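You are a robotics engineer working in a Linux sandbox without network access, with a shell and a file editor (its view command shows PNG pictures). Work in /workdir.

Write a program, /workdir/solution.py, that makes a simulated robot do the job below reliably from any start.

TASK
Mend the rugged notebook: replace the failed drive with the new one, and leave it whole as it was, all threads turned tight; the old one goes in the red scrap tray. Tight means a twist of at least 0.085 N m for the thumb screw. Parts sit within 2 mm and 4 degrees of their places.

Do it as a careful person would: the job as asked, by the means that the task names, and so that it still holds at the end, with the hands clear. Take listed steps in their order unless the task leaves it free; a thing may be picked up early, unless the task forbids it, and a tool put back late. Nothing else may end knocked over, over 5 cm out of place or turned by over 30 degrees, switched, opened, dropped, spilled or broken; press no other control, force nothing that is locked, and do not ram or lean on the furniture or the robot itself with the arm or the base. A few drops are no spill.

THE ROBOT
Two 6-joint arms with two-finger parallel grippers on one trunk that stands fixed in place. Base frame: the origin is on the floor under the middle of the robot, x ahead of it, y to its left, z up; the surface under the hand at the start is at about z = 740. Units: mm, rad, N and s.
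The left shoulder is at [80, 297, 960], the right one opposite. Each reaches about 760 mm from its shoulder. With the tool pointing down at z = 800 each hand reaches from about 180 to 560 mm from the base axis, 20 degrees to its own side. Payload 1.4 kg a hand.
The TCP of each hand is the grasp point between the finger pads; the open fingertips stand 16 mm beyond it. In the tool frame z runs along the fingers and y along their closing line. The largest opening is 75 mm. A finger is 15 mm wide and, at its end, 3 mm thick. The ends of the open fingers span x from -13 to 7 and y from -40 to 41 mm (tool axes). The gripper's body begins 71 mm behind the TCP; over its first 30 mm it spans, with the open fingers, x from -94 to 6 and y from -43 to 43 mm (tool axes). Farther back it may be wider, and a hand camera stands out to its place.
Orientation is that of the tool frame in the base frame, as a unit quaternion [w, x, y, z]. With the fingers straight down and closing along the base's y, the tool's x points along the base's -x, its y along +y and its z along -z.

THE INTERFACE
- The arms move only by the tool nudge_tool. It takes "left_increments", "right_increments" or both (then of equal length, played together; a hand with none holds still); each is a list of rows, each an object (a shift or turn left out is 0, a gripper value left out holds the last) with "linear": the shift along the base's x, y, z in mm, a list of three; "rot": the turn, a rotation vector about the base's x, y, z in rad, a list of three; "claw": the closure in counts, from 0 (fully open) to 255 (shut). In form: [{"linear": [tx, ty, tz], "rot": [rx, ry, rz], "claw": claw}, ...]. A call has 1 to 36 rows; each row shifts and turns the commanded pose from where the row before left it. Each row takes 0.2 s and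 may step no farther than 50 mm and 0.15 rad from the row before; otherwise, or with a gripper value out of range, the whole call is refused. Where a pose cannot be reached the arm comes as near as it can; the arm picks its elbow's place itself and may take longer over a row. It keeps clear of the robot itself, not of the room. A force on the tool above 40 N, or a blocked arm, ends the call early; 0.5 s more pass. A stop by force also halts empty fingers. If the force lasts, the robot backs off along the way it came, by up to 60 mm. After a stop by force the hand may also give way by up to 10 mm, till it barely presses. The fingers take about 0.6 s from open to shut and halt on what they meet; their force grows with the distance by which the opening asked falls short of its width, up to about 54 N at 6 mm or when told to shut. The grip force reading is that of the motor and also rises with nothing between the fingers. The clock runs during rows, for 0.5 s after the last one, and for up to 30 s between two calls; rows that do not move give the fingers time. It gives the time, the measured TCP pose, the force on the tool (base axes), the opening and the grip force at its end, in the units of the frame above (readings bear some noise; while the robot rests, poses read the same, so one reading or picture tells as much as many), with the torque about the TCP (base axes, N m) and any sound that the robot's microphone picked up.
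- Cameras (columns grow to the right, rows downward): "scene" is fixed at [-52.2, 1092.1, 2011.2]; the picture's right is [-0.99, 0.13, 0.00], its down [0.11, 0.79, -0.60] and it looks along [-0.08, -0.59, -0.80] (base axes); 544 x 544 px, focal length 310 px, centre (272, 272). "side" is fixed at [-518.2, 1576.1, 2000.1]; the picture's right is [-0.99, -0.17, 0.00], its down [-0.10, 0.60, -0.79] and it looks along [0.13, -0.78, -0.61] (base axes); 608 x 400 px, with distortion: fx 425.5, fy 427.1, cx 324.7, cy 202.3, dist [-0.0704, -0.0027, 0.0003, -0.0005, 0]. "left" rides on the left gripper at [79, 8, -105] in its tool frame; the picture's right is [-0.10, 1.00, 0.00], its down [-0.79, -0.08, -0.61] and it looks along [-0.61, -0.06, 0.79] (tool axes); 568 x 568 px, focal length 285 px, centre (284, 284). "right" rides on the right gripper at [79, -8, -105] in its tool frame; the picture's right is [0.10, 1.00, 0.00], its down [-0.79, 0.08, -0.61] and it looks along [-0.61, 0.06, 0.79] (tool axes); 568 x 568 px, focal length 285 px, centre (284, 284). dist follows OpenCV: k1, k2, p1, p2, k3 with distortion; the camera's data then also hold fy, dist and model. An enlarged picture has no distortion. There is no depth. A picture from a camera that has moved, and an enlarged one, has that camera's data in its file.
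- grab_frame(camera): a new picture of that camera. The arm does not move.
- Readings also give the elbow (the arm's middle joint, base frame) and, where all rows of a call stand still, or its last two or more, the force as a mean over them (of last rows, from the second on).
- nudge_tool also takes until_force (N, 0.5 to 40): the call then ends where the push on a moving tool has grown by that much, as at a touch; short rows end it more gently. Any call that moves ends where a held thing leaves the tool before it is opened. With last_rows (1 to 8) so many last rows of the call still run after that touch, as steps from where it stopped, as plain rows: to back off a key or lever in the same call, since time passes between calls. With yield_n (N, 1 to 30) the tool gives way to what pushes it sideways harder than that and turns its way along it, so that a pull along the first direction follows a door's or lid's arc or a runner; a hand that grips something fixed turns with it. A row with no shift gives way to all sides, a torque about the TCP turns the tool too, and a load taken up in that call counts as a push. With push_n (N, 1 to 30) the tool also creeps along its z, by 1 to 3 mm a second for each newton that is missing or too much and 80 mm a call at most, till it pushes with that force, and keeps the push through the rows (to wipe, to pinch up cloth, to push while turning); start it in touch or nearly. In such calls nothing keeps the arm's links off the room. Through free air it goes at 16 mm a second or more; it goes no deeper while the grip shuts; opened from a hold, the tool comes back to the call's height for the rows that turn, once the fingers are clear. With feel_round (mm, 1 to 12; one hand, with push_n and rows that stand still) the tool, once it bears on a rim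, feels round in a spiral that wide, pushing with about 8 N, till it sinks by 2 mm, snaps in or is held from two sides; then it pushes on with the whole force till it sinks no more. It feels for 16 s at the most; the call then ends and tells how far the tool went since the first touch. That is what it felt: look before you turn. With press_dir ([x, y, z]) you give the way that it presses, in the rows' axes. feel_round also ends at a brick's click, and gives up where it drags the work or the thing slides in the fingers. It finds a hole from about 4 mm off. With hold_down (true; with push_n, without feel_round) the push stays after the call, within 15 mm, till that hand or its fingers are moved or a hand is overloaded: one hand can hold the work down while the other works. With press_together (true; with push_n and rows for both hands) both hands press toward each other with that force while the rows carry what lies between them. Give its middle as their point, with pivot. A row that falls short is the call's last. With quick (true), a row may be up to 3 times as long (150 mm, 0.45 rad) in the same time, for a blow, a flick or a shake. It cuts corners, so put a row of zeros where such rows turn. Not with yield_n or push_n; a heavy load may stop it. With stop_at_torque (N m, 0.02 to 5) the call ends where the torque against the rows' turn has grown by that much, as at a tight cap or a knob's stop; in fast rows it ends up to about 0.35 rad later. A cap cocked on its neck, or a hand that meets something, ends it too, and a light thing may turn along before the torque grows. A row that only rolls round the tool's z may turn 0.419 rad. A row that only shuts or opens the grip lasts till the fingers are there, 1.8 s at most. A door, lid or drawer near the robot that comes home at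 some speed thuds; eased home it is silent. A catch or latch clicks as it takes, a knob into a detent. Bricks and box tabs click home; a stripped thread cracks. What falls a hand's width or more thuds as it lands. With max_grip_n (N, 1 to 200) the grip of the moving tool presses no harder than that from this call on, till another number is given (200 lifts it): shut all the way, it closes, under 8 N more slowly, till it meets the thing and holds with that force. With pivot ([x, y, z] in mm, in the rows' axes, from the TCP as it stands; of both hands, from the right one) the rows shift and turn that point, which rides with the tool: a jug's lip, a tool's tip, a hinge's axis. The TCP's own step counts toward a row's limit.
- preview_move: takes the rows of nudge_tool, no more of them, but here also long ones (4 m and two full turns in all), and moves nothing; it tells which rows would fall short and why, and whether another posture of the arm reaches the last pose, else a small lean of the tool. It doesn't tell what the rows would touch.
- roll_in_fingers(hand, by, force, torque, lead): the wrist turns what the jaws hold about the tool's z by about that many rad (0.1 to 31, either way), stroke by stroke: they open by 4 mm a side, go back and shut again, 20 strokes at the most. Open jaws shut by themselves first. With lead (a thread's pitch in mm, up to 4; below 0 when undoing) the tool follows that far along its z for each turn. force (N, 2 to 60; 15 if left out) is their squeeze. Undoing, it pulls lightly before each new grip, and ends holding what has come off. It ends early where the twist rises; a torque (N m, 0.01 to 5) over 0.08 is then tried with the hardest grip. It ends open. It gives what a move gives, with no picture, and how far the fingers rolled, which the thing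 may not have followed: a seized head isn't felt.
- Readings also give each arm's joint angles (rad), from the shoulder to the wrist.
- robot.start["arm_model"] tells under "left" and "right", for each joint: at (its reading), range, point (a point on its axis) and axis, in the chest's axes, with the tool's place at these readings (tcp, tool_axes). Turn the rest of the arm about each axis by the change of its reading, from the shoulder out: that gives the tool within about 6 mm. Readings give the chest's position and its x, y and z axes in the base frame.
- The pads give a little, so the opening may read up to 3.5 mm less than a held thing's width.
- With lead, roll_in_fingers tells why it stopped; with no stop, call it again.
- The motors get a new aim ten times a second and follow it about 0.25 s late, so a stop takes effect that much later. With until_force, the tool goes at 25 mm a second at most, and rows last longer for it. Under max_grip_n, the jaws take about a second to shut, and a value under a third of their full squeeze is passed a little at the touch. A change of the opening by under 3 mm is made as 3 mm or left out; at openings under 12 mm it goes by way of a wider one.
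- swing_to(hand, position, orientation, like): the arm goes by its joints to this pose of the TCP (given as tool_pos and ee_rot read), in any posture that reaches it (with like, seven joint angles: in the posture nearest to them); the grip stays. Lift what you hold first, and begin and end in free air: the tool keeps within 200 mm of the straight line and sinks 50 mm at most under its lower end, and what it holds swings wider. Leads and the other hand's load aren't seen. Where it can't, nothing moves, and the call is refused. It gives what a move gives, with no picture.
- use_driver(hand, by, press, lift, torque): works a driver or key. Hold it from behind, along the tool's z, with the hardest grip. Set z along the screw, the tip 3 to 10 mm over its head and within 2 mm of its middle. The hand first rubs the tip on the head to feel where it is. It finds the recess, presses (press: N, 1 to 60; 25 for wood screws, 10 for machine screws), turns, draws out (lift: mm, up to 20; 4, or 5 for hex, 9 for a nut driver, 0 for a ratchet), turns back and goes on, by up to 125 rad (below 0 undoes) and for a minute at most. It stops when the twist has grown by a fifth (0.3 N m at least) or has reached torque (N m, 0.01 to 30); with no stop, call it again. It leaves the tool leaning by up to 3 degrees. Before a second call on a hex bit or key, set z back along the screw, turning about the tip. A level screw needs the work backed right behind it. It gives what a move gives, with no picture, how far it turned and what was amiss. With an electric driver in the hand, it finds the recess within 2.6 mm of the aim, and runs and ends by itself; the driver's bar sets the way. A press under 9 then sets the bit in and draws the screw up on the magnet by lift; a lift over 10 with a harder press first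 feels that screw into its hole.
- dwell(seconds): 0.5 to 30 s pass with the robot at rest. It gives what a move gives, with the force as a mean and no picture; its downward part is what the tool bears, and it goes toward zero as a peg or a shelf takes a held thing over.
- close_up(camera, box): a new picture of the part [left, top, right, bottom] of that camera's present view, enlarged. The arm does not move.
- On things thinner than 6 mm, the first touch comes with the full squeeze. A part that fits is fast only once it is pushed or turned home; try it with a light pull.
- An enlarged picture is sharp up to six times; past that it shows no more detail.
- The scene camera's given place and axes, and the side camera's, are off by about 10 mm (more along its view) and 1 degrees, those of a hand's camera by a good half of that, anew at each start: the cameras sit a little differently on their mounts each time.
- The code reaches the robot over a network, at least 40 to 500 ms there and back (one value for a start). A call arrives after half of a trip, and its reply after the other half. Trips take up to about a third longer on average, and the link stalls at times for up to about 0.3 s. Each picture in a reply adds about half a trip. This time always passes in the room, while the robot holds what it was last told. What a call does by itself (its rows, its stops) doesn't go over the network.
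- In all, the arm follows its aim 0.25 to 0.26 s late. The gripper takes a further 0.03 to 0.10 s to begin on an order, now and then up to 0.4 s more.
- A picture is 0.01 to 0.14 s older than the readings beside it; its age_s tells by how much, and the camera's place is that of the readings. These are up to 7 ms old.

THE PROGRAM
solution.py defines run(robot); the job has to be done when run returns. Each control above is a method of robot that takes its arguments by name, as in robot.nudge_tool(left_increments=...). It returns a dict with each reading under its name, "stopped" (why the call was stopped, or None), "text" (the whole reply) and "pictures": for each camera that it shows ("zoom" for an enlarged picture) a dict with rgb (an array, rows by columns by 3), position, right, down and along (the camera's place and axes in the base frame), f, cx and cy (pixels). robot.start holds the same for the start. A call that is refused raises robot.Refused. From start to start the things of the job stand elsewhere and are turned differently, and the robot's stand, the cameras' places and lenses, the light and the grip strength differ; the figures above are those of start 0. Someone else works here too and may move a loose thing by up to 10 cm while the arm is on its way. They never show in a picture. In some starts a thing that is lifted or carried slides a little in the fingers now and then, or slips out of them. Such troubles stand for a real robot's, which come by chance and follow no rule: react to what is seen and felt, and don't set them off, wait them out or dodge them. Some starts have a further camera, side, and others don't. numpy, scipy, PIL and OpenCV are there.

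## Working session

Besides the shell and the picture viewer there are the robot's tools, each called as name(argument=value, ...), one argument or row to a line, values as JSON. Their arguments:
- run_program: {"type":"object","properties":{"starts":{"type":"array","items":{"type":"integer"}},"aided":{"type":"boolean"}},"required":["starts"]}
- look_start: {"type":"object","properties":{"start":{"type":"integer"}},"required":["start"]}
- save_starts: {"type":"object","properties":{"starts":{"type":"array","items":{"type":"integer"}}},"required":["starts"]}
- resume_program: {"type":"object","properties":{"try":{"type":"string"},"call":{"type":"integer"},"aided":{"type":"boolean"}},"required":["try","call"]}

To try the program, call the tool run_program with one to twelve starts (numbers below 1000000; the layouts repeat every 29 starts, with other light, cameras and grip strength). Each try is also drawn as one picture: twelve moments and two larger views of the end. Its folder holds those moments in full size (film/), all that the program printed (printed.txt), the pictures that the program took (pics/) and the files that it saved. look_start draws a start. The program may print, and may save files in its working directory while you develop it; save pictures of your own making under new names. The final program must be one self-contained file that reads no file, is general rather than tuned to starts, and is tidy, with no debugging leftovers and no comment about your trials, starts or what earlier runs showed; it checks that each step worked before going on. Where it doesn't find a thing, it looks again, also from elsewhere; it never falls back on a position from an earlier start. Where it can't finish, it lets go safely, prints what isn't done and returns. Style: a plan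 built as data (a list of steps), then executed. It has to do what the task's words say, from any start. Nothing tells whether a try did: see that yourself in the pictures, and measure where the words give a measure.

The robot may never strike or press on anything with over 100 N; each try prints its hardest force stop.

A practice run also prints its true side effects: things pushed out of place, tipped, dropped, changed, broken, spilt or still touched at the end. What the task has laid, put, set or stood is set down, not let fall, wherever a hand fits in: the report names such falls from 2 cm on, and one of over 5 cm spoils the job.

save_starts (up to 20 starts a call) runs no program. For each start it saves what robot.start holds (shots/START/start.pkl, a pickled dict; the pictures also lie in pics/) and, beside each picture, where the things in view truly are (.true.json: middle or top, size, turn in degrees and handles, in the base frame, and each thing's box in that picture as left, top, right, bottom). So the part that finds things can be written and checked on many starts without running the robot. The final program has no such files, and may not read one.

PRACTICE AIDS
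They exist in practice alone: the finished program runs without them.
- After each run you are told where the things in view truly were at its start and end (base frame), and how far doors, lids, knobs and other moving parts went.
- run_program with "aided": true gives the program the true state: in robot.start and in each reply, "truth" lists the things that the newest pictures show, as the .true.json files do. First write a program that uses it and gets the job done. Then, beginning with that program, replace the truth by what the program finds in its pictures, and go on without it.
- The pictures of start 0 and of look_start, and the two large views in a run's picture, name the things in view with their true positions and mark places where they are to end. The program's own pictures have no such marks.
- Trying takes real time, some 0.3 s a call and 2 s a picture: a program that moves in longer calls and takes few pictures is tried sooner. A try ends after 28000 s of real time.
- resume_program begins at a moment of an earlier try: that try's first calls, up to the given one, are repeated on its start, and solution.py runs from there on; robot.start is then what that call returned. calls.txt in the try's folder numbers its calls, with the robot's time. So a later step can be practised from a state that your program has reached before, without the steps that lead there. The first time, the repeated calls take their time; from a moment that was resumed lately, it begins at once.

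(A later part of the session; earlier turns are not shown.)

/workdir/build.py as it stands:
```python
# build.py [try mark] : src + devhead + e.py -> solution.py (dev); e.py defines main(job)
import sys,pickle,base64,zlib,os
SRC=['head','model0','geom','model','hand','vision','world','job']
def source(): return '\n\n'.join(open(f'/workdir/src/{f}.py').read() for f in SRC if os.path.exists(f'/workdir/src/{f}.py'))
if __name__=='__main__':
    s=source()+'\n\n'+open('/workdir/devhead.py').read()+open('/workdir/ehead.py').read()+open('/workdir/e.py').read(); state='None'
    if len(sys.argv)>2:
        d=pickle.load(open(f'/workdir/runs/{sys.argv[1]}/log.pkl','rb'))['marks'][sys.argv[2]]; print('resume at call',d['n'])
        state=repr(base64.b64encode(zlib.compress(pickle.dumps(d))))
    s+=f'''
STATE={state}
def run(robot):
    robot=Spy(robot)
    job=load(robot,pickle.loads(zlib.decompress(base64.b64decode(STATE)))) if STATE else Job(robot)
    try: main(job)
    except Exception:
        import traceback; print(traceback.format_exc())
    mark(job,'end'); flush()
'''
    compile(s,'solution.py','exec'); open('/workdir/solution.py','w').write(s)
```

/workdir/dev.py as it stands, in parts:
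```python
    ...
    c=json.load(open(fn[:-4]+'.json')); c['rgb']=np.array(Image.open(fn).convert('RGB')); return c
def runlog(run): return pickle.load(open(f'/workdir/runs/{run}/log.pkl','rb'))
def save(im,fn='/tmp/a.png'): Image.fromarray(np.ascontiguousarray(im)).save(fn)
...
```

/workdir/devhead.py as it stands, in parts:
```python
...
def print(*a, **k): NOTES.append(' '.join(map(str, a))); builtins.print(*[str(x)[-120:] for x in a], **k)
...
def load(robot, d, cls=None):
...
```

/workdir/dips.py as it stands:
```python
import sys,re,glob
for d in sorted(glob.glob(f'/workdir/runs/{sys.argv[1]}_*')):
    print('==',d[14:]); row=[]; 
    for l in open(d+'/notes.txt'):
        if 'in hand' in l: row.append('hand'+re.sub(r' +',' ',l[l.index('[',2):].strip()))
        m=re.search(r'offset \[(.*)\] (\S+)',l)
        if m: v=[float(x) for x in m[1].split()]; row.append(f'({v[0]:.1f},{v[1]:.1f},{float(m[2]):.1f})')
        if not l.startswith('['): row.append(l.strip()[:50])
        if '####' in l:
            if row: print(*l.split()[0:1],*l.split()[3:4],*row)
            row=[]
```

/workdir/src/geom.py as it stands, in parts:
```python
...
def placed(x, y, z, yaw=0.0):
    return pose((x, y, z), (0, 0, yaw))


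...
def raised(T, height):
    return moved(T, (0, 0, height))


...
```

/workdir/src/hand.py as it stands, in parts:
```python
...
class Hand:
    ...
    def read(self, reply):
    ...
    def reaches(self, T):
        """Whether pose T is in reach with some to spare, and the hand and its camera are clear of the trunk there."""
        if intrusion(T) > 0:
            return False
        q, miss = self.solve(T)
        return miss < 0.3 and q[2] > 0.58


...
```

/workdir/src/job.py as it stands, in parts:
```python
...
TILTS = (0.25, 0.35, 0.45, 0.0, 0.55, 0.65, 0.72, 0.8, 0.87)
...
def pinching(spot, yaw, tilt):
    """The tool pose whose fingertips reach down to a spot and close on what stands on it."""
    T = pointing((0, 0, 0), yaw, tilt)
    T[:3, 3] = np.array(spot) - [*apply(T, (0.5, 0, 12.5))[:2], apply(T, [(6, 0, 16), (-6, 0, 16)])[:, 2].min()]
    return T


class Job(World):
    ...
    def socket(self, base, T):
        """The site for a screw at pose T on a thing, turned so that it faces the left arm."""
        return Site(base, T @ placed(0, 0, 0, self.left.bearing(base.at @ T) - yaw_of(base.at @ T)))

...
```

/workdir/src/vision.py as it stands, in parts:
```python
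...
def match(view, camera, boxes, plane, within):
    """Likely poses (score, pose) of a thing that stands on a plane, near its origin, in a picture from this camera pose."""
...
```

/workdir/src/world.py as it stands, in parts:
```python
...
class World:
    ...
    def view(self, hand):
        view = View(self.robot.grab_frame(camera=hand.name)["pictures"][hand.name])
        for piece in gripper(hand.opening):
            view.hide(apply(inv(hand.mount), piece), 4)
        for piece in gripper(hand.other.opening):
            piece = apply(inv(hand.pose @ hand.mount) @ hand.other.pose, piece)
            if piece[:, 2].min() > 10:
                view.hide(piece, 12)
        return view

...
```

run_program(
  starts=[4,0,20,11],
  aided=true,
)

```text
start 4: the program ran to its end; ended at 731 s after 412 calls; force stops 0; side effects: wl cover screw is still touched; picture: runs/039_start4/film.png
truly, at the start (base frame, mm): service cover middle [561.0, 215.0, 789.0], turned -90.0 degrees; drive middle [376.0, -40.0, 750.0], turned 77.0 degrees; clip-in battery middle [473.0, 215.0, 782.0], turned -90.0 degrees; red scrap tray top [732.0, -58.0, 744.0], turned -87.0 degrees; screw block middle [510.0, -50.0, 748.0], turned -90.0 degrees; steel thumb nut middle [381.0, -315.0, 757.0], turned 90.0 degrees; white precision screwdriver middle [380.0, 745.0, 747.0], turned -178.0 degrees; cooler clip middle [429.0, -315.0, 762.0], turned -90.0 degrees; blue precision screwdriver middle [422.0, 745.0, 747.0], turned 4.0 degrees; steel thumb nut middle [381.0, -361.0, 757.0], turned 90.0 degrees; rugged notebook middle [535.0, 215.0, 771.0], turned -90.0 degrees; cooler clip middle [429.0, -360.0, 762.0], turned -90.0 degrees; red precision screwdriver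 middle [472.0, 745.0, 747.0], turned 4.0 degrees; parts block middle [405.0, -385.0, 746.0], turned -90.0 degrees
truly, at the end (base frame, mm): service cover middle [561.0, 216.0, 789.0], turned -90.0 degrees; drive middle [376.0, -40.0, 750.0], turned 77.0 degrees; clip-in battery middle [473.0, 216.0, 782.0], turned -90.0 degrees; thumb screw middle [610.0, 304.0, 791.0], turned -105.0 degrees; red scrap tray top [732.0, -58.0, 744.0], turned -87.0 degrees; rugged notebook middle [535.0, 216.0, 771.0], turned -90.0 degrees; notebook leaflet middle [783.0, 342.0, 873.0], turned -93.0 degrees; steel thumb nut middle [381.0, -407.0, 757.0], turned 90.0 degrees; steel thumb nut middle [381.0, -453.0, 757.0], turned 90.0 degrees; steel thumb nut middle [381.0, -361.0, 757.0], turned 90.0 degrees; beeper middle [429.0, -405.0, 754.0], turned -90.0 degrees; parts block middle [405.0, -385.0, 746.0], turned -90.0 degrees; cooler clip middle [429.0, -360.0, 762.0], turned -90.0 degrees; steel thumb nut middle [381.0, -315.0, 757.0], turned 90.0 degrees; cooler clip middle [429.0, -315.0, 762.0], turned -90.0 degrees; processor pad middle [400.0, -535.0, 746.0], turned -90.0 degrees
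the fingers have missed the left screw
the left screw doesn't go into its seat
the left screw doesn't go into its seat
the left screw doesn't go into its seat
the left screw doesn't go into its seat
the left screw doesn't go into its seat
^^^^^^^^^^^^^^^^^^^^^^^^^^^^^^^^^^^
  File "solution.py", line 1480, in step
    assert ok
           ^^
AssertionError

start 0: the program ran to its end; ended at 781 s after 357 calls; force stops 0; side effects: none; picture: runs/039_start0/film.png
truly, at the start (base frame, mm): service cover middle [561.0, 215.0, 789.0], turned -90.0 degrees; drive middle [396.0, -91.0, 750.0], turned -44.0 degrees; clip-in battery middle [473.0, 215.0, 782.0], turned -90.0 degrees; thumb screw middle [611.0, 303.0, 786.0], turned -90.0 degrees; thumb screw middle [611.0, 127.0, 786.0], turned -90.0 degrees; red scrap tray top [639.0, -67.0, 744.0], turned -78.0 degrees; screw block middle [510.0, -50.0, 748.0], turned -90.0 degrees; steel thumb nut middle [381.0, -315.0, 757.0], turned 90.0 degrees; rugged notebook middle [535.0, 215.0, 771.0], turned -90.0 degrees; cooler clip middle [429.0, -315.0, 762.0], turned -90.0 degrees; steel thumb nut middle [381.0, -361.0, 757.0], turned 90.0 degrees; cooler clip middle [429.0, -360.0, 762.0], turned -90.0 degrees; parts block middle [405.0, -385.0, 746.0], turned -90.0 degrees; steel thumb nut middle [381.0, -407.0, 757.0], turned 90.0 degrees; beeper middle [429.0, -405.0, 754.0], turned -90.0 degrees; red scrap tray middle [639.0, -67.0, 752.0], turned -78.0 degrees
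truly, at the end (base frame, mm): service cover middle [561.0, 215.0, 789.0], turned -90.0 degrees; drive middle [396.0, -91.0, 750.0], turned -44.0 degrees; clip-in battery middle [473.0, 215.0, 782.0], turned -90.0 degrees; thumb screw middle [610.0, 304.0, 791.0], turned 136.0 degrees; thumb screw middle [611.0, 128.0, 786.0], turned -90.0 degrees; red scrap tray top [639.0, -67.0, 744.0], turned -78.0 degrees; rugged notebook middle [535.0, 215.0, 771.0], turned -90.0 degrees; notebook leaflet middle [789.0, 249.0, 873.0], turned -89.0 degrees; steel thumb nut middle [381.0, -407.0, 757.0], turned 90.0 degrees; steel thumb nut middle [381.0, -453.0, 757.0], turned 90.0 degrees; steel thumb nut middle [381.0, -361.0, 757.0], turned 90.0 degrees; beeper middle [429.0, -405.0, 754.0], turned -90.0 degrees; cooler clip middle [429.0, -360.0, 762.0], turned -90.0 degrees; parts block middle [405.0, -385.0, 746.0], turned -90.0 degrees; steel thumb nut middle [381.0, -315.0, 757.0], turned 90.0 degrees; cooler clip middle [429.0, -315.0, 762.0], turned -90.0 degrees

start 20: the program ran to its end; ended at 323 s after 115 calls; force stops 0; side effects: none; picture: runs/039_start20/film.png
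truly, at the start (base frame, mm): service cover middle [511.0, 115.0, 789.0], turned -90.0 degrees; drive middle [352.0, -198.0, 750.0], turned 106.0 degrees; clip-in battery middle [423.0, 115.0, 782.0], turned -90.0 degrees; thumb screw middle [561.0, 203.0, 786.0], turned -90.0 degrees; thumb screw middle [561.0, 27.0, 786.0], turned -90.0 degrees; red scrap tray top [624.0, -175.0, 744.0], turned -76.0 degrees; screw block middle [460.0, -150.0, 748.0], turned -90.0 degrees; white precision screwdriver middle [330.0, 645.0, 747.0], turned -178.0 degrees; blue precision screwdriver middle [372.0, 645.0, 747.0], turned 4.0 degrees; steel thumb nut middle [331.0, -415.0, 757.0], turned 90.0 degrees; cooler clip middle [379.0, -415.0, 762.0], turned -90.0 degrees; red precision screwdriver middle [422.0, 645.0, 747.0], turned 4.0 degrees; rugged notebook middle [485.0, 115.0, 771.0], turned -90.0 degrees; yellow precision screwdriver middle [471.0, 645.0, 747.0], turned 2.0 degrees; steel thumb nut middle [331.0, -461.0, 757.0], turned 90.0 degrees; cooler clip middle [379.0, -460.0, 762.0], turned -90.0 degrees
truly, at the end (base frame, mm): service cover middle [511.0, 116.0, 789.0], turned -90.0 degrees; drive middle [352.0, -198.0, 750.0], turned 106.0 degrees; clip-in battery middle [422.0, 115.0, 782.0], turned -90.0 degrees; thumb screw middle [560.0, 204.0, 791.0], turned 113.0 degrees; thumb screw middle [561.0, 28.0, 786.0], turned -90.0 degrees; red scrap tray top [624.0, -175.0, 744.0], turned -76.0 degrees; rugged notebook middle [484.0, 115.0, 771.0], turned -90.0 degrees; notebook leaflet middle [721.0, 143.0, 873.0], turned -90.0 degrees; steel thumb nut middle [331.0, -415.0, 757.0], turned 90.0 degrees; cooler clip middle [379.0, -415.0, 762.0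], turned -90.0 degrees; steel thumb nut middle [331.0, -461.0, 757.0], turned 90.0 degrees; cooler clip middle [379.0, -460.0, 762.0], turned -90.0 degrees; steel thumb nut middle [331.0, -507.0, 757.0], turned 90.0 degrees; parts block middle [355.0, -485.0, 746.0], turned -90.0 degrees; beeper middle [379.0, -505.0, 754.0], turned -90.0 degrees; steel thumb nut middle [331.0, -553.0, 757.0], turned 90.0 degrees
stopped in row 21 (left hand): the held thing left the tool; the commanded pose is now the measured one
stopped in row 19 (left hand): the held thing left the tool; the commanded pose is now the measured one
I find no way for the left screw
I find no way for the left screw
I find no way for the left screw
I find no way for the left screw
I find no way for the left screw
^^^^^^^^^^^^^^^^^^^^^^^^^^^^^^^^^^^
  File "solution.py", line 1480, in step
    assert ok
           ^^
AssertionError

start 11: the program ran to its end; ended at 259 s after 91 calls; force stops 0; side effects: none; picture: runs/039_start11/film.png
truly, at the start (base frame, mm): service cover middle [511.0, 215.0, 789.0], turned -90.0 degrees; drive middle [354.0, -87.0, 750.0], turned 37.0 degrees; clip-in battery middle [423.0, 215.0, 782.0], turned -90.0 degrees; thumb screw middle [561.0, 303.0, 786.0], turned -90.0 degrees; red scrap tray top [578.0, -58.0, 744.0], turned -100.0 degrees; screw block middle [460.0, -50.0, 748.0], turned -90.0 degrees; white precision screwdriver middle [330.0, 745.0, 747.0], turned -178.0 degrees; steel thumb nut middle [331.0, -315.0, 757.0], turned 90.0 degrees; blue precision screwdriver middle [372.0, 745.0, 747.0], turned 4.0 degrees; cooler clip middle [379.0, -315.0, 762.0], turned -90.0 degrees; red precision screwdriver middle [422.0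, 745.0, 747.0], turned 4.0 degrees; red scrap tray middle [578.0, -58.0, 752.0], turned -100.0 degrees; steel thumb nut middle [331.0, -361.0, 757.0], turned 90.0 degrees; cooler clip middle [379.0, -360.0, 762.0], turned -90.0 degrees; rugged notebook middle [485.0, 215.0, 771.0], turned -90.0 degrees; yellow precision screwdriver middle [471.0, 745.0, 747.0], turned 2.0 degrees
truly, at the end (base frame, mm): service cover middle [511.0, 215.0, 789.0], turned -90.0 degrees; drive middle [354.0, -87.0, 750.0], turned 37.0 degrees; clip-in battery middle [423.0, 215.0, 782.0], turned -90.0 degrees; thumb screw middle [461.0, -9.0, 756.0], turned 93.0 degrees; thumb screw middle [561.0, 127.0, 786.0], turned -90.0 degrees; red scrap tray top [578.0, -58.0, 744.0], turned -100.0 degrees; steel thumb nut middle [331.0, -407.0, 757.0], turned 90.0 degrees; steel thumb nut middle [331.0, -453.0, 757.0], turned 90.0 degrees; rugged notebook middle [485.0, 215.0, 771.0], turned -90.0 degrees; steel thumb nut middle [331.0, -361.0, 757.0], turned 90.0 degrees; beeper middle [379.0, -405.0, 754.0], turned -90.0 degrees; cooler clip middle [379.0, -360.0, 762.0], turned -90.0 degrees; parts block middle [355.0, -385.0, 746.0], turned -90.0 degrees; steel thumb nut middle [331.0, -315.0, 757.0], turned 90.0 degrees; cooler clip middle [379.0, -315.0, 762.0], turned -90.0 degrees; processor pad middle [350.0, -535.0, 746.0], turned -90.0 degrees
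stopped in row 3 (left hand): the held thing left the tool; the commanded pose is now the measured one
I find no way for the left screw
I find no way for the left screw
I find no way for the left screw
I find no way for the left screw
^^^^^^^^^^^^^^^^^^^^^^^^^^^^^^^^^^^
  File "solution.py", line 1480, in step
    assert ok
           ^^
AssertionError
```

```bash
cd /workdir; cat > tl.py <<'E'
# tl.py run a b [names]: notes with the truth beside them
import pickle,re,sys
run,a,b=sys.argv[1],int(sys.argv[2]),int(sys.argv[3]); names=sys.argv[4:] or ['thumb screw']
L=pickle.load(open(f'/workdir/runs/{run}/log.pkl','rb')); N={}; n=0
for l in open(f'/workdir/runs/{run}/notes.txt'):
    m=re.match(r'\[(\d+)\] *(.*)',l)
    if m: n=int(m[1]); l=m[2]
    if not re.match(r'== mark|look|back|turn|loosened|without| |Traceback',l): N.setdefault(n,[]).append(re.sub(' +',' ',l.strip())[:110])
for n,k,kw,r in L['log']:
    if a<=n<=b:
        t=[(*map(int,t['centre']),int(t['yaw']),t['tilt']) for t in r.get('truth',[]) if 'centre' in t and any(x in t['name'] for x in names)] if k=='grab_frame' else ''
        if n in N or t: print(n,t,*N.get(n,[]))
E
python dips.py 039 | cut -c1-330; python tl.py 039_start11 70 91; python tl.py 039_start20 70 112
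```

```text
== 039_start0
[100] s0 hand[1.65 0. 1. ] (0.1,0.9,0.7) (1.4,0.1,0.0)
[126] b0 hand[1.16 0. 0.9 ] (0.6,0.0,0.6) (-0.4,-0.2,-0.0)
[149] s1 hand[-1.33 0. 0.55] (-0.6,0.6,0.6) (0.2,0.1,0.0)
[170] b1 hand[0.08 0. 1.41] (0.6,-0.0,-1.8) (-0.3,-0.1,-0.0)
[202] s2 hand[-0.34 0. -0.37] (5.7,0.3,6.3) (1.8,0.3,1.8) (0.3,-0.1,-0.0)
[226] b2 hand[-0.23 0. 0.86] (0.8,-0.0,-1.4) (-0.3,-0.1,-0.0)
[256] s3 hand[-0.56 0. -0.5 ] (-0.4,0.5,0.9) (1.4,-0.2,0.1)
[279] b3 hand[0.19 0. 0.72] (0.3,-0.0,-0.8) (-0.4,-0.1,-0.0)
[333] s4 hand[-0.06 0. -0.25] (0.9,0.2,6.0) (-1.6,0.5,4.9) (1.0,0.3,-0.5) (1.5,-0.1,0.0)
[357] b4 hand[1.74 0. 2. ] (0.2,-0.0,-1.5) (-0.4,-0.2,-0.0)
== 039_start11
[91] s0 hand[0.49 0. 0.67] stopped in row 3 (left hand): the held thing left  I find no way for the left screw I find no way for the left screw I find no way for the left screw I find no way for the left screw
== 039_start20
[115] 3 stopped in row 21 (left hand): the held thing left stopped in row 19 (left hand): the held thing left
[115] s0 I find no way for the left screw I find no way for the left screw I find no way for the left screw I find no way for the left screw I find no way for the left screw
== 039_start4
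[100] 3 the fingers have missed the left screw
[122] s0 hand[4.39 0. 4.43] (-0.1,0.4,0.6) (1.0,0.1,0.0)
[412] b0 hand[-0.36 0. -0.31] (1.9,-0.1,6.5) (2.6,-0.2,6.5) (-0.8,0.1,2.7) (-0.9,0.1,2.8) (3.4,0.2,6.6) (-1.5,0.1,2.8) the left screw doesn't go into its seat (3.9,-0.1,6.6) (1.7,-0.1,6.6) (-1.6,0.1,2.7) (-0.4,0.1,2.8) (4.0,-0.0,6.5) (-1.5,0.1,2.6) the left screw doesn't go into its seat (6.0,-0.2,6.5) (-2.6,0.0,2.8) (-2.3,0.1,2
70 [(561, 303, 791, 131, 0), (561, 127, 786, -90, 0)] screw [-0.05 -0.3 3.88 0.28 -0.29 0.58] [('thumb screw', [561.0, 303.0, 791.0], 131.0, 0), ('thumb screw', [56 #### done 3 undo the cover's left screw cpu 2.31 time 220.10 [('service cover', [511.0, 215.0, 789.0], -90.0,  route left screw left 12.80 0.25 block [ 0. 40. 16.] -0.67
72 [(561, 303, 791, 131, 0), (561, 127, 786, -90, 0)]
74 [(561, 303, 791, 131, 0), (561, 127, 786, -90, 0)]
76  align 0.95 [ 0.77 0.48 -1.01 -0.18 -0.53 -0.01]
77  at grip [-0.33 -0.61 0.22 -0.15 0.09 0.02] [-0.96 -0.53 1.34]
78 [(561, 303, 791, 131, 0), (561, 127, 786, -90, 0)]
80  shut 12.60 [ 0.37 -0.76 0.78 -0.21 0.23 -0.01] in hand [0.49 0. 0.67]
81  lifted [-0.57 0.49 15.01 0.16 0.35 0.05] [ 0.94 0.13 -1.99]
84 [(459, -10, 789, 95, 1), (561, 127, 786, -90, 0)]
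85  STOP stopped in row 3 (left hand): the held thing left the tool; the commanded pose is now the measured one stopped in row 3 (left hand): the held thing left the tool; the commanded pose is now the measured one
91 [(461, -9, 756, 93, 0), (561, 127, 786, -90, 0)] guess left screw 1 [551.06 304.88 793.35] 0.01 notebook:0.88 cover:1.00 battery:0.95 block:1.00 left screw:0.5 guess left screw 0.53 [648.99 175.29 750. ] -1.47 notebook:0.88 cover:1.00 battery:0.95 block:1.00 left screw: guess left screw 0.53 [648.99 175.29 750. ] -3.04 notebook:0.88 cover:1.00 battery:0.95 block:1.00 left screw: guess left screw 0.53 [648.99 175.29 750. ] 0.10 notebook:0.88 cover:1.00 battery:0.95 block:1.00 left screw:0 guess left screw 0.53 [648.99 175.29 750. ] 1.68 notebook:0.88 cover:1.00 battery:0.95 block:1.00 left screw:0 guess left screw 0.61 [406.79 273.99 778. ] -3.14 notebook:0.88 cover:1.00 battery:0.95 block:1.00 right screw guess left screw 0.61 [406.79 273.99 778. ] 0.00 notebook:0.88 cover:1.00 battery:0.95 block:1.00 right screw: guess left screw 0.61 [406.79 273.99 778. ] -1.57 notebook:0.88 cover:1.00 battery:0.95 block:1.00 right screw guess left screw 0.61 [406.79 273.99 778. ] 1.57 notebook:0.88 cover:1.00 battery:0.95 block:1.00 right screw: I find no way for the left screw I find no way for the left screw I find no way for the left screw I find no way for the left screw #### FAILED s0 stow cpu 8.99 time 259.00 [('service cover', [511.0, 215.0, 789.0], -90.0, 0), ('drive', [354.0 AssertionError 
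72  stroke 0.35 -1.49 1.21
75 [(561, 203, 791, -147, 0), (561, 27, 786, -90, 0)]
77 [(561, 203, 791, -147, 0), (561, 27, 786, -90, 0)] screw [ -0.13 -0.01 3.74 0.01 -0.62 -10.79] [('thumb screw', [561.0, 203.0, 791.0], -147.0, 0), ('thumb screw'
87  STOP stopped in row 19 (left hand): the held thing left the tool; the commanded pose is now the measured one stopped in row 19 (left hand): the held thing left the tool; the commanded pose is now the measured one
91  stroke 0.25 -1.69 1.11
94 [(561, 203, 791, -139, 0), (561, 27, 786, -90, 0)]
96 [(561, 203, 791, -139, 0), (561, 27, 786, -90, 0)] screw [ 0.21 0.08 3.59 0.12 -0.22 -10.79] [('thumb screw', [561.0, 203.0, 791.0], -139.0, 0), ('thumb screw', 
```

```bash
cd /workdir && python - <<'E'
import pickle,numpy as np
np.set_printoptions(precision=1,suppress=True,linewidth=200)
def show(run,a,b):
    print(run)
    for n,k,kw,r in pickle.load(open(f'/workdir/runs/{run}/log.pkl','rb'))['log']:
        if a<=n<=b and k=='nudge_tool':
            rows=kw.get('left_increments')
            if rows: print(n,r['time_s'],len(rows),rows[0].get('claw'),kw.get('max_grip_n'),r['left_tool_pos'],r['left_opening'],r['left_grasp_force'],r['left_contact_force'],r['left_torque'],r.get('heard',''),(r['stopped'] or '')[:50])
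show('039_start11',77,88); show('039_start20',60,108)
E
grep "turn \|back " runs/039_start20/notes.txt | cut -c1-100 | head -60 | awk 'NR%2==1'
```

```text
039_start11
77 236.1 10 170 None [561.0, 303.3, 810.4] 26.8 0.2 [-0.3, -0.9, 1.3] [0.0, 0.03, 0.03]  
79 237.1 1 None None [560.7, 302.1, 810.8] 26.8 0.0 [-1.3, 0.4, -0.5] [-0.01, 0.0, -0.04]  
80 239.1 3 255 22 [561.2, 303.2, 811.2] 12.6 18.3 [4.9, 0.9, -0.1] [-0.01, 0.0, -0.01]  
81 241.0 7 None None [560.5, 303.1, 826.4] 12.6 18.4 [1.6, -0.3, -1.9] [0.03, -0.01, 0.02]  
82 242.8 6 None None [559.3, 302.3, 843.9] 12.6 18.4 [0.9, 0.4, -1.8] [0.04, -0.01, 0.03]  
83 248.1 23 None None [455.1, -17.6, 810.1] 12.6 18.0 [-0.3, 0.1, 0.6] [0.05, 0.0, -0.02]  
85 250.1 7 None None [456.4, -17.0, 797.0] 0.0 41.9 [-0.4, -0.1, -0.3] [0.02, 0.03, 0.03]  stopped in row 3 (left hand): the held thing left 
86 250.9 1 None None [456.5, -16.9, 796.9] 0.0 41.7 [-0.1, -1.0, -0.2] [0.02, 0.04, 0.01]  
87 252.1 3 210 200 [456.6, -17.0, 796.8] 13.0 0.0 [0.1, -1.9, -0.5] [0.01, -0.01, -0.03]  
88 253.7 5 None None [455.3, -15.9, 820.1] 13.0 0.0 [0.5, 1.3, -1.3] [-0.01, -0.07, -0.02]  
039_start20
60 169.5 21 255 22 [554.6, 203.1, 811.0] 12.8 18.0 [-5.1, 1.5, 1.9] [-0.01, -0.01, -0.01]  
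61 172.7 12 166 None [551.8, 211.9, 809.5] 25.8 0.1 [-6.0, 0.9, 0.4] [0.05, -0.02, 0.01]  
62 178.2 21 255 22 [554.7, 203.9, 811.3] 12.6 18.4 [-3.7, 0.9, 2.7] [-0.04, -0.04, -0.05]  
63 181.4 12 166 None [552.7, 213.1, 809.6] 26.6 0.0 [-5.6, -0.3, -0.2] [-0.01, -0.01, 0.05]  
64 186.9 21 255 22 [554.1, 202.8, 811.9] 12.8 18.0 [-5.5, 1.6, 1.7] [-0.06, -0.04, 0.0]  
65 190.1 12 166 None [552.6, 212.1, 810.3] 25.8 0.0 [-3.7, -0.2, -0.4] [0.07, -0.02, 0.05]  
66 195.8 21 255 22 [552.5, 200.3, 811.6] 12.6 19.8 [-2.3, 0.0, 3.7] [-0.05, -0.03, -0.12]  
67 199.0 12 166 None [551.3, 211.9, 809.9] 26.8 0.1 [-5.4, -0.3, 0.0] [0.05, -0.02, 0.04]  
68 204.5 21 255 22 [549.1, 193.6, 806.7] 0.0 43.0 [-0.2, -1.4, 0.0] [-0.11, -0.02, 0.0]  stopped in row 21 (left hand): the held thing left
69 205.3 1 None None [548.6, 191.3, 806.3] 0.0 43.3 [0.3, 0.1, -0.1] [-0.05, 0.01, -0.01]  
70 206.8 3 210 200 [549.9, 191.2, 805.5] 13.0 0.1 [3.3, -0.8, 0.6] [-0.05, -0.01, 0.0]  
71 208.4 5 None None [548.5, 190.7, 826.6] 13.0 0.0 [-1.2, -0.3, -1.7] [-0.02, -0.03, 0.0]  
72 211.1 8 0 None [548.8, 191.5, 850.7] 75.0 0.1 [-3.4, 0.7, 0.1] [-0.03, -0.04, -0.03]  
73 213.5 8 None None [554.8, 209.8, 833.9] 75.0 0.1 [4.7, -1.3, 0.4] [0.01, 0.04, -0.03]  
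74 215.8 7 85 None [554.2, 207.1, 834.1] 50.0 0.1 [-3.3, 0.9, -0.3] [0.0, -0.05, -0.05]  
76 219.6 13 None None [555.4, 213.1, 837.3] 50.0 0.1 [-5.3, 0.3, 0.3] [0.03, -0.04, 0.02]  
78 221.5 3 None None [544.8, 212.1, 827.6] 50.0 0.1 [1.6, -0.1, 0.2] [0.01, 0.03, 0.01]  
79 222.7 3 None None [551.9, 210.4, 838.7] 50.0 0.1 [-3.5, 0.9, 0.0] [-0.02, 0.0, 0.03]  
80 223.9 3 None None [549.3, 211.2, 835.3] 50.0 0.1 [-2.3, -0.2, 0.1] [0.02, -0.02, 0.01]  
81 225.1 3 None None [546.7, 211.8, 829.5] 50.0 0.0 [-3.7, 1.0, 0.2] [0.03, 0.03, 0.02]  
82 226.4 3 None None [549.8, 211.4, 833.5] 50.0 0.0 [-0.7, 0.0, 0.0] [0.03, -0.03, 0.0]  
83 227.6 3 None None [544.2, 211.9, 825.7] 50.0 0.1 [3.2, 0.1, 0.5] [-0.02, 0.0, 0.0]  
84 228.8 3 None None [549.9, 211.0, 831.3] 50.0 0.1 [-3.6, 1.2, 0.2] [0.01, -0.03, 0.01]  
85 230.1 3 None None [547.6, 211.4, 831.8] 50.0 0.0 [1.5, -0.3, 0.3] [0.03, -0.01, -0.01]  
86 232.3 7 166 None [546.6, 211.1, 810.7] 26.0 0.0 [-1.3, 0.0, -0.5] [-0.03, 0.04, -0.04]  
87 237.2 23 255 200 [542.9, 201.6, 806.3] 0.0 43.2 [-0.5, -0.1, 0.2] [-0.03, -0.04, 0.01]  stopped in row 19 (left hand): the held thing left
88 238.0 1 None None [542.9, 201.6, 806.3] 0.0 43.1 [0.0, 0.3, -0.1] [-0.03, 0.01, 0.0]  
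89 239.4 3 210 200 [540.0, 202.3, 806.2] 13.0 0.1 [0.9, -0.8, -0.1] [0.01, 0.04, -0.02]  
90 241.1 5 None None [538.6, 202.6, 825.0] 13.0 0.1 [-0.1, 0.4, -1.8] [-0.03, -0.04, -0.01]  
91 243.7 8 0 None [538.9, 202.8, 850.5] 74.8 0.0 [-0.2, 0.3, -1.1] [-0.03, -0.04, 0.01]  
92 246.6 10 None None [554.3, 209.8, 845.1] 74.8 0.1 [-1.9, 0.8, -0.2] [0.06, 0.02, 0.01]  
93 248.9 7 85 None [550.9, 209.0, 833.7] 49.6 0.1 [-4.6, 0.8, 0.1] [0.01, 0.0, -0.05]  
95 252.6 13 None None [549.4, 210.2, 837.8] 49.6 0.0 [-6.6, 0.5, 0.8] [0.04, -0.02, -0.01]  
97 254.3 3 None None [548.5, 214.3, 830.5] 49.6 0.0 [-1.7, 0.0, 0.4] [0.02, -0.02, 0.02]  
98 256.6 7 166 None [546.0, 214.2, 809.6] 25.6 0.0 [3.8, -1.4, 0.0] [0.05, 0.04, 0.03]  
99 262.4 25 255 200 [553.1, 209.9, 808.2] 12.4 56.2 [1.8, -0.5, 0.3] [0.02, -0.03, -0.02]  
100 265.9 13 166 None [549.1, 211.0, 816.0] 26.4 0.0 [-5.8, 1.2, -0.6] [0.06, -0.01, 0.03]  
101 272.3 25 255 22 [553.0, 209.7, 813.4] 12.8 22.2 [7.1, -2.1, 5.9] [0.0, 0.01, -0.06]  
102 275.8 13 166 None [549.2, 210.9, 815.0] 25.8 0.2 [-7.0, 1.4, 0.8] [0.04, -0.04, 0.06]  
103 282.1 25 255 22 [552.8, 209.8, 812.0] 12.6 18.5 [-4.7, 1.1, 0.6] [-0.05, -0.05, -0.01]  
104 285.5 13 166 None [548.5, 211.4, 815.3] 26.6 0.0 [-7.4, 1.6, -0.8] [0.03, -0.05, 0.03]  
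105 291.8 25 255 22 [553.1, 209.8, 812.0] 12.8 22.4 [-5.6, 1.0, 1.4] [-0.04, -0.02, -0.05]  
106 295.2 13 166 None [548.7, 210.8, 815.4] 25.8 0.1 [1.1, -0.1, 0.3] [-0.01, 0.01, 0.04]  
107 301.7 25 255 22 [553.2, 209.4, 813.2] 12.6 18.5 [-5.0, 1.2, 1.3] [-0.05, -0.06, -0.04]  
108 305.1 13 166 None [549.0, 210.6, 815.9] 26.6 0.1 [-5.2, 0.8, -0.4] [0.01, 0.02, 0.05]  
[34]   turn 0.29 200 12.40 -0.02 [ 1.96 -2.7  -0.53]
[36]   turn 0.57 22 12.80 -0.01 [ 1.81 -2.48  1.83]
[38]   turn 0.85 22 12.60 -0.02 [ 1.65 -3.18  1.19]
[40]   turn 1.13 22 12.80 -0.02 [ 1.37 -3.24  1.11]
[42]   turn 1.40 22 12.60 -0.06 [ 1.51 -4.12  0.21]
[44]   turn 1.68 22 12.80 -0.05 [ 1.56 -3.8   1.59]
[46]   turn 1.96 22 12.60 -0.03 [ 1.49 -3.63  0.55]
[48]   turn 2.24 22 12.80 -0.07 [ 1.53 -2.89  0.9 ]
[50]   turn 2.52 22 12.60 -0.04 [ 1.57 -2.36 -0.21]
[52]   turn 2.80 22 12.80 -0.05 [ 1.6  -3.47  1.02]
[54]   turn 3.08 22 12.60 -0.01 [ 1.36 -3.14  0.54]
[56]   turn 3.35 22 12.60 -0.04 [ 1.61 -2.99  1.22]
[58]   turn 3.63 22 12.60 -0.05 [ 1.53 -2.68  0.33]
[60]   turn 3.91 22 12.80 -0.01 [ 1.47 -3.82  0.84]
[62]   turn 4.19 22 12.60 -0.05 [ 1.54 -2.97  0.72]
[64]   turn 4.47 22 12.80 0.00 [ 0.86 -4.09  0.9 ]
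[66]   turn 4.75 22 12.60 -0.12 [-0.75 -6.62  0.36]
[99]   turn 3.90 200 12.40 -0.02 [ 0.59  0.79 -5.46]
[101]   turn 4.21 22 12.80 -0.06 [ 0.61  0.58 -0.47]
[103]   turn 4.53 22 12.60 -0.01 [ 0.4   0.67 -2.2 ]
[105]   turn 4.84 22 12.80 -0.05 [ 0.67  0.68 -2.43]
[107]   turn 5.00 22 12.60 -0.04 [ 0.78  0.28 -1.32]
[109]   turn 5.00 22 12.80 -0.03 [ 0.25 -0.19 -7.03]
Traceback (most recent call last):
```

```bash
cd /workdir && python tl.py 039_start20 20 76 | cut -c1-200;  python tl.py 039_start4 20 200 | cut -c1-200
```

```text
20 [(561, 203, 786, -90, 0), (561, 27, 786, -90, 0)]
22 [(561, 203, 786, -90, 0), (561, 27, 786, -90, 0)] #### done 0 find the notebook cpu 3.35 time 44.10 [('service cover', [511.0, 115.0, 789.0], -90.0, 0), ('drive
24 [(561, 203, 786, -90, 0), (561, 27, 786, -90, 0)] guess block 0.85 [ 456.87 -165.36 740. ] 0.00 notebook:0.85 cover:0.98 battery:0.99 block:0.79 left screw:1.00 guess block 0.85 [ 456.87 -165.36 74
25  stroke 0.45 -1.39 1.11
28 [(561, 203, 786, -90, 0), (561, 27, 786, -90, 0)]
30 [(561, 203, 786, -90, 0), (561, 27, 786, -90, 0)] screw [ -0.14 0.09 0.01 -0.11 -0.63 -10.65] [('thumb screw', [561.0, 203.0, 786.0], -90.0, 0), ('thumb screw',
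68  STOP stopped in row 21 (left hand): the held thing left the tool; the commanded pose is now the measured one stopped in row 21 (left hand): the held thing left the tool; the commanded pose is now 
72  stroke 0.35 -1.49 1.21
75 [(561, 203, 791, -147, 0), (561, 27, 786, -90, 0)]
20 [(611, 303, 786, -90, 0), (611, 127, 786, -90, 0)]
22 [(611, 303, 786, -90, 0), (611, 127, 786, -90, 0)] #### done 0 find the notebook cpu 3.47 time 48.40 [('service cover', [561.0, 215.0, 789.0], -90.0, 0), ('drive
24 [(611, 303, 786, -90, 0), (611, 127, 786, -90, 0)] guess block 0.78 [516.11 -58.22 740. ] -3.14 notebook:0.82 cover:0.40 battery:0.97 block:0.65 right screw:1.00 guess block 0.78 [516.11 -58.22 740
25  stroke 0.65 -1.09 1.11
28 [(611, 303, 786, -90, 0), (611, 127, 786, -90, 0)]
30 [(611, 303, 786, -90, 0), (611, 127, 786, -90, 0)] screw [-0.53 0.13 0.35 0.37 -1.22 0.4 ] [('thumb screw', [611.0, 303.0, 786.0], -90.0, 0), ('thumb screw', [61
40  the fingers have missed the left screw
44  stroke 0.65 -1.10 1.10
47 [(611, 303, 787, 25, 0), (611, 127, 786, -90, 0)]
49 [(611, 303, 787, 25, 0), (611, 127, 786, -90, 0)] screw [-0.06 0.02 0.05 0.51 -1.02 -0.03] [('thumb screw', [611.0, 303.0, 787.0], 25.0, 0), ('thumb screw', [61
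98 [(611, 303, 791, -98, 0), (611, 127, 786, -90, 0)]
100 [(611, 303, 791, -98, 0), (611, 127, 786, -90, 0)] screw [ 0.21 -0.02 4.11 0.8 0.19 -0.02] [('thumb screw', [611.0, 303.0, 791.0], -98.0, 0), ('thumb screw', [61 #### done 3 undo the cover's left 
102 [(611, 303, 791, -98, 0), (611, 127, 786, -90, 0)]
104 [(611, 303, 791, -98, 0), (611, 127, 786, -90, 0)] align 0.48 [-0.17 -0.15 -1.31 -0.03 -1.02 -0.04]
105  at grip [ 2.02 0.13 6.12 0.01 -0.5 0.04] [3.97 0. 0.66]
106 [(611, 303, 791, -98, 0), (611, 127, 786, -90, 0)]
108  shut 12.50 [ 1.75 -0.21 5.89 -0.33 -0.49 0.07] in hand [4.39 0. 4.43]
109  lifted [-0.37 -0.02 12.2 -0. 0.23 -0. ] [-0.4 0.3 -1.72]
112 [(513, -10, 785, -141, 1), (611, 127, 786, -90, 0)]
114 [(512, -11, 767, -141, 1), (611, 127, 786, -90, 0)] align 0.12 [-0.22 0.03 -0.2 0.05 -0.18 -0.21]
117 [(511, -10, 756, -141, 0), (611, 127, 786, -90, 0)] offset [-0.05 0.43 0.54 0.11 0. 0.22] 0.56
122 [(511, -10, 756, -140, 0), (611, 127, 786, -90, 0)] offset [ 1.01 0.11 0.02 0. -0. 0.2 ] 0.02 #### done s0 stow cpu 1.80 time 324.60 [('service cover', [561.0, 215.0, 789.0], -90.0, 0), ('drive', 
124 [(511, -10, 756, -140, 0), (611, 127, 786, -90, 0)]
126 [(511, -10, 756, -140, 0), (611, 127, 786, -90, 0)] align 0.71 [-0.34 0.01 -2.48 -0.12 -0.17 -0.01]
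127  at grip [-0.51 0.51 -0.48 0.05 0.1 0.06] [ 1.08 -0.66 2.34]
128 [(511, -10, 756, -140, 0), (611, 127, 786, -90, 0)]
130  shut 12.50 [-0.25 0.02 -0.44 -0.03 -0.08 0.07] in hand [-0.36 0. -0.31]
133 [(609, 304, 817, -105, 0), (611, 127, 786, -90, 0)]
135 [(612, 303, 795, -105, 0), (611, 127, 786, -90, 0)]
142  align 0.24 [-0.15 0.16 -0.49 0.03 0.2 0.05]
145 [(613, 303, 795, -105, 2), (611, 127, 786, -90, 0)] offset [ 1.92 -0.14 6.38 0. -0.56 -0.09] 6.45
147 [(613, 303, 795, -105, 2), (611, 127, 786, -90, 0)] align 0.37 [-0.23 0.31 -0.23 0.11 -0.11 -0.09]
150 [(614, 303, 795, -105, 1), (611, 127, 786, -90, 0)] offset [ 2.6 -0.22 6.41 -0.03 -0.94 -0.08] 6.53
152 [(610, 304, 794, -105, 2), (611, 127, 786, -90, 0)]
155  align 0.29 [0.25 0.2 0.6 0.05 0.04 0.2 ]
158 [(611, 303, 791, -105, 0), (611, 127, 786, -90, 0)] offset [-0.83 0.06 2.65 0.03 0.06 0.05] 2.66
160 [(611, 303, 791, -105, 0), (611, 127, 786, -90, 0)]
161  align 0.11 [ 0.08 -0.07 0.13 -0.02 -0.09 -0.01]
164 [(611, 303, 791, -105, 0), (611, 127, 786, -90, 0)] offset [-0.88 0.1 2.74 0.03 0.02 -0.01] 2.75
166 [(611, 303, 791, -105, 0), (611, 127, 786, -90, 0)]
171  align 0.48 [-0.6 -0.11 -1.64 -0.02 0.16 0.01]
172 [(615, 303, 796, -105, 1), (611, 127, 786, -90, 0)] align 0.40 [-0.26 -0.09 -1.42 -0.03 0.14 0.04]
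175 [(615, 303, 795, -105, 1), (611, 127, 786, -90, 0)] offset [ 3.36 0.18 6.51 0.05 -0.82 -0.06] 6.61
177 [(609, 303, 797, -105, 0), (611, 127, 786, -90, 0)]
180  align 0.44 [ 0.38 0.04 -0.2 -0.02 -0.05 0. ]
183 [(611, 303, 791, -105, 0), (611, 127, 786, -90, 0)] offset [-1.51 0.08 2.72 0.03 0.41 0.07] 2.77 the left screw doesn't go into its seat
185 [(616, 303, 821, -105, 2), (611, 128, 786, -90, 0)]
187 [(613, 304, 798, -105, 1), (611, 128, 786, -90, 0)]
189  align 0.29 [-0.17 -0.1 0.32 -0.12 0.03 0.06]
192 [(615, 304, 795, -104, 2), (611, 128, 786, -90, 0)] offset [ 3.85 -0.11 6.46 0.05 -0.77 0.07] 6.56
194 [(613, 303, 795, -105, 2), (611, 128, 786, -90, 0)] align 0.39 [-0.15 0.13 0.58 -0.01 0.14 0.04]
197 [(613, 303, 795, -105, 2), (611, 128, 786, -90, 0)] offset [ 1.71 -0.1 6.47 0.01 -0.78 -0.02] 6.56
199 [(609, 303, 795, -105, 3), (611, 128, 786, -90, 0)]
```

```bash
cd /workdir && grep "turn \|back \|look\|screw \[" runs/039_start20/notes.txt | cut -c1-120 | sed -n 1,32p; grep "turn \|back \|look\|screw \[" runs/039_start4/notes.txt | cut -c1-120 | sed -n 6,40p; cat > /tmp/z.py <<'E'
exec(open("/workdir/dev.py").read())
L=runlog('039_start20'); job=load(None,L['marks']['3']); S=job.parts['left screw']; H=job.left
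print(S.at, job.parts['block'].at, S.base.name)
site=job.socket(job.parts['block'],placed(0,40,16))
for t in TILTS:
    g=pinching((0,0,1),0,t); print(t,[ (job.reaches(H,T@g), H.reaches(T@g), H.reaches(raised(T@g,70))) for T in (S.at,site.base.at@site.at)])
for run in ('039_start20','039_start4','039_start0','039_start11','038_start9'):
    print(run,[ (s[0],*(s[5]*1e3).round(0),round(s[6],1)) for s in runlog(run)['short'] if s[1]=='left'][10::25][:3])
E
python /tmp/z.py | sed 's/np.float64//g; s/np.True_/T/g; s/np.False_/F/g'
```

```text
[15] look notebook:0.95 cover:0.99 battery:0.92 left screw:0.94
[17] look notebook:0.84 cover:0.92 battery:0.90 left screw:0.89
[20] look notebook:0.83 cover:0.99 battery:1.00 left screw:1.00 right screw:1.00
[22] look notebook:0.80 cover:0.99 battery:0.73 left screw:0.98 right screw:0.73
[28] look notebook:0.24 cover:0.31 left screw:0.06
[30] look notebook:0.83 cover:0.92 battery:0.82 left screw:0.93 right screw:1.00
[30]   screw [ -0.14   0.09   0.01  -0.11  -0.63 -10.65] [('thumb screw', [561.0, 203.0, 786.0], -90.0, 0), ('thumb scre
[34]   turn 0.29 200 12.40 -0.02 [ 1.96 -2.7  -0.53]
[35]      back [ 0.7  -0.79  1.18]
[36]   turn 0.57 22 12.80 -0.01 [ 1.81 -2.48  1.83]
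[37]      back [ 0.54 -0.14  0.35]
[38]   turn 0.85 22 12.60 -0.02 [ 1.65 -3.18  1.19]
[39]      back [ 0.38 -0.28  0.06]
[40]   turn 1.13 22 12.80 -0.02 [ 1.37 -3.24  1.11]
[41]      back [-0.05 -0.42 -0.42]
[42]   turn 1.40 22 12.60 -0.06 [ 1.51 -4.12  0.21]
[43]      back [-0.98  0.05 -0.17]
[44]   turn 1.68 22 12.80 -0.05 [ 1.56 -3.8   1.59]
[45]      back [0.42 0.41 0.3 ]
[46]   turn 1.96 22 12.60 -0.03 [ 1.49 -3.63  0.55]
[47]      back [ 0.37 -0.08 -0.48]
[48]   turn 2.24 22 12.80 -0.07 [ 1.53 -2.89  0.9 ]
[49]      back [-0.8   0.21 -0.23]
[50]   turn 2.52 22 12.60 -0.04 [ 1.57 -2.36 -0.21]
[51]      back [-0.84  0.42  0.15]
[52]   turn 2.80 22 12.80 -0.05 [ 1.6  -3.47  1.02]
[53]      back [ 0.27  0.59 -0.71]
[54]   turn 3.08 22 12.60 -0.01 [ 1.36 -3.14  0.54]
[55]      back [-0.46 -0.4  -0.36]
[56]   turn 3.35 22 12.60 -0.04 [ 1.61 -2.99  1.22]
[57]      back [-0.1  -0.24 -0.16]
[58]   turn 3.63 22 12.60 -0.05 [ 1.53 -2.68  0.33]
[30] look notebook:0.82 cover:0.94 battery:0.71 block:1.00 left screw:0.77
[30]   screw [-0.53  0.13  0.35  0.37 -1.22  0.4 ] [('thumb screw', [611.0, 303.0, 786.0], -90.0, 0), ('thumb screw', [6
[38]   turn 0.59 200 12.20 -0.04 [ 1.32 -0.29 -2.31]
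[39]      back [3.11 0.96 7.16]
[40]   turn 0.84 22 0.00 -0.01 [-6.89  1.18 -3.5 ]
[47] look notebook:0.61 cover:0.95 left screw:0.95
[49] look notebook:0.83 cover:0.92 battery:0.70 block:1.00 left screw:0.92
[49]   screw [-0.06  0.02  0.05  0.51 -1.02 -0.03] [('thumb screw', [611.0, 303.0, 787.0], 25.0, 0), ('thumb screw', [61
[52]   turn 0.30 200 12.50 -0.04 [ 0.52 -0.5  -1.66]
[53]      back [ 0.86 -0.58  0.2 ]
[54]   turn 0.54 22 12.80 -0.05 [ 0.45 -0.6  -2.4 ]
[55]      back [1.14 1.14 5.33]
[56]   turn 0.79 22 12.80 -0.06 [ 0.23 -1.5  -2.85]
[57]      back [1.72 0.1  2.52]
[58]   turn 1.03 22 12.50 -0.01 [ 0.79 -0.91 -2.85]
[59]      back [ 0.23 -0.03 -1.16]
[60]   turn 1.28 22 12.80 -0.03 [ 0.54 -0.91 -3.68]
[61]      back [ 1.21 -0.49  1.5 ]
[62]   turn 1.52 22 12.50 -0.07 [ 0.67 -0.91 -4.36]
[63]      back [-0.97  0.16 -0.63]
[64]   turn 1.77 22 12.80 -0.05 [ 0.42 -1.   -4.45]
[65]      back [ 0.63 -0.57  0.74]
[66]   turn 2.01 22 12.80 -0.08 [ 0.78 -1.21 -4.9 ]
[67]      back [-0.38  0.08 -2.03]
[68]   turn 2.26 22 12.80 -0.05 [ 0.63 -1.09 -4.71]
[69]      back [ 1.78 -0.11  1.22]
[70]   turn 2.50 22 12.80 -0.04 [ 0.94 -0.5  -5.11]
[71]      back [ 0.97 -0.58  1.44]
[72]   turn 2.75 22 12.80 -0.06 [ 1.04 -0.4  -5.63]
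[73]      back [-2.18  0.52 -4.12]
[74]   turn 2.99 22 12.80 -0.10 [-0.13 -1.79 -5.6 ]
[75]      back [-0.35 -0.65 -1.36]
[76]   turn 3.24 22 12.80 -0.01 [ 0.66 -0.52 -5.04]
[77]      back [0.8  0.15 2.1 ]
[78]   turn 3.48 22 12.80 -0.03 [ 0.24 -0.98 -0.64]
[[  0.98   0.21  -0.01 567.2 ]
 [ -0.21   0.98   0.   189.21]
 [  0.01   0.     1.   791.47]
 [  0.     0.     0.     1.  ]] [[   1.      0.03   -0.    460.87]
 [  -0.03    1.     -0.   -165.84]
 [   0.      0.      1.    740.03]
 [   0.      0.      0.      1.  ]] notebook
0.25 [(T, T, T), (F, F, F)]
0.35 [(T, T, T), (F, F, F)]
0.45 [(T, T, T), (F, T, F)]
0.0 [(F, F, F), (F, F, F)]
0.55 [(T, T, T), (False, T, T)]
0.65 [(T, T, T), (False, T, T)]
0.72 [(T, T, T), (False, T, T)]
0.8 [(False, T, T), (False, T, T)]
0.87 [(False, T, T), (False, T, T)]
039_start20 [(33, (4.0), (9.0), (9.0), (6.0), (5.0), (7.0), (0.0)), (80, (4.0), (8.0), (6.0), (4.0), (6.0), (7.0), (0.0))]
039_start4 [(33, (6.0), (8.0), (6.0), (4.0), (5.0), (8.0), (0.0)), (77, (6.0), (14.0), (6.0), (4.0), (6.0), (7.0), (0.0)), (138, (5.0), (19.0), (6.0), (4.0), (6.0), (7.0), (0.4))]
039_start0 [(34, (4.0), (15.0), (8.0), (5.0), (7.0), (5.0), (0.0)), (88, (3.0), (15.0), (7.0), (5.0), (7.0), (6.0), 0.0), (161, (4.0), (18.0), (9.0), (7.0), (7.0), (6.0), (0.3))]
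039_start11 [(33, (5.0), (11.0), (8.0), (7.0), (4.0), (7.0), (0.0)), (88, (4.0), (16.0), (9.0), (7.0), (5.0), (6.0), 0.0)]
038_start9 [(33, (4.0), (7.0), (7.0), (6.0), (6.0), (6.0), (0.0)), (79, (4.0), (13.0), (7.0), (5.0), (6.0), (7.0), (0.0)), (149, (4.0), (16.0), (6.0), (4.0), (5.0), (7.0), 0.0)]
```

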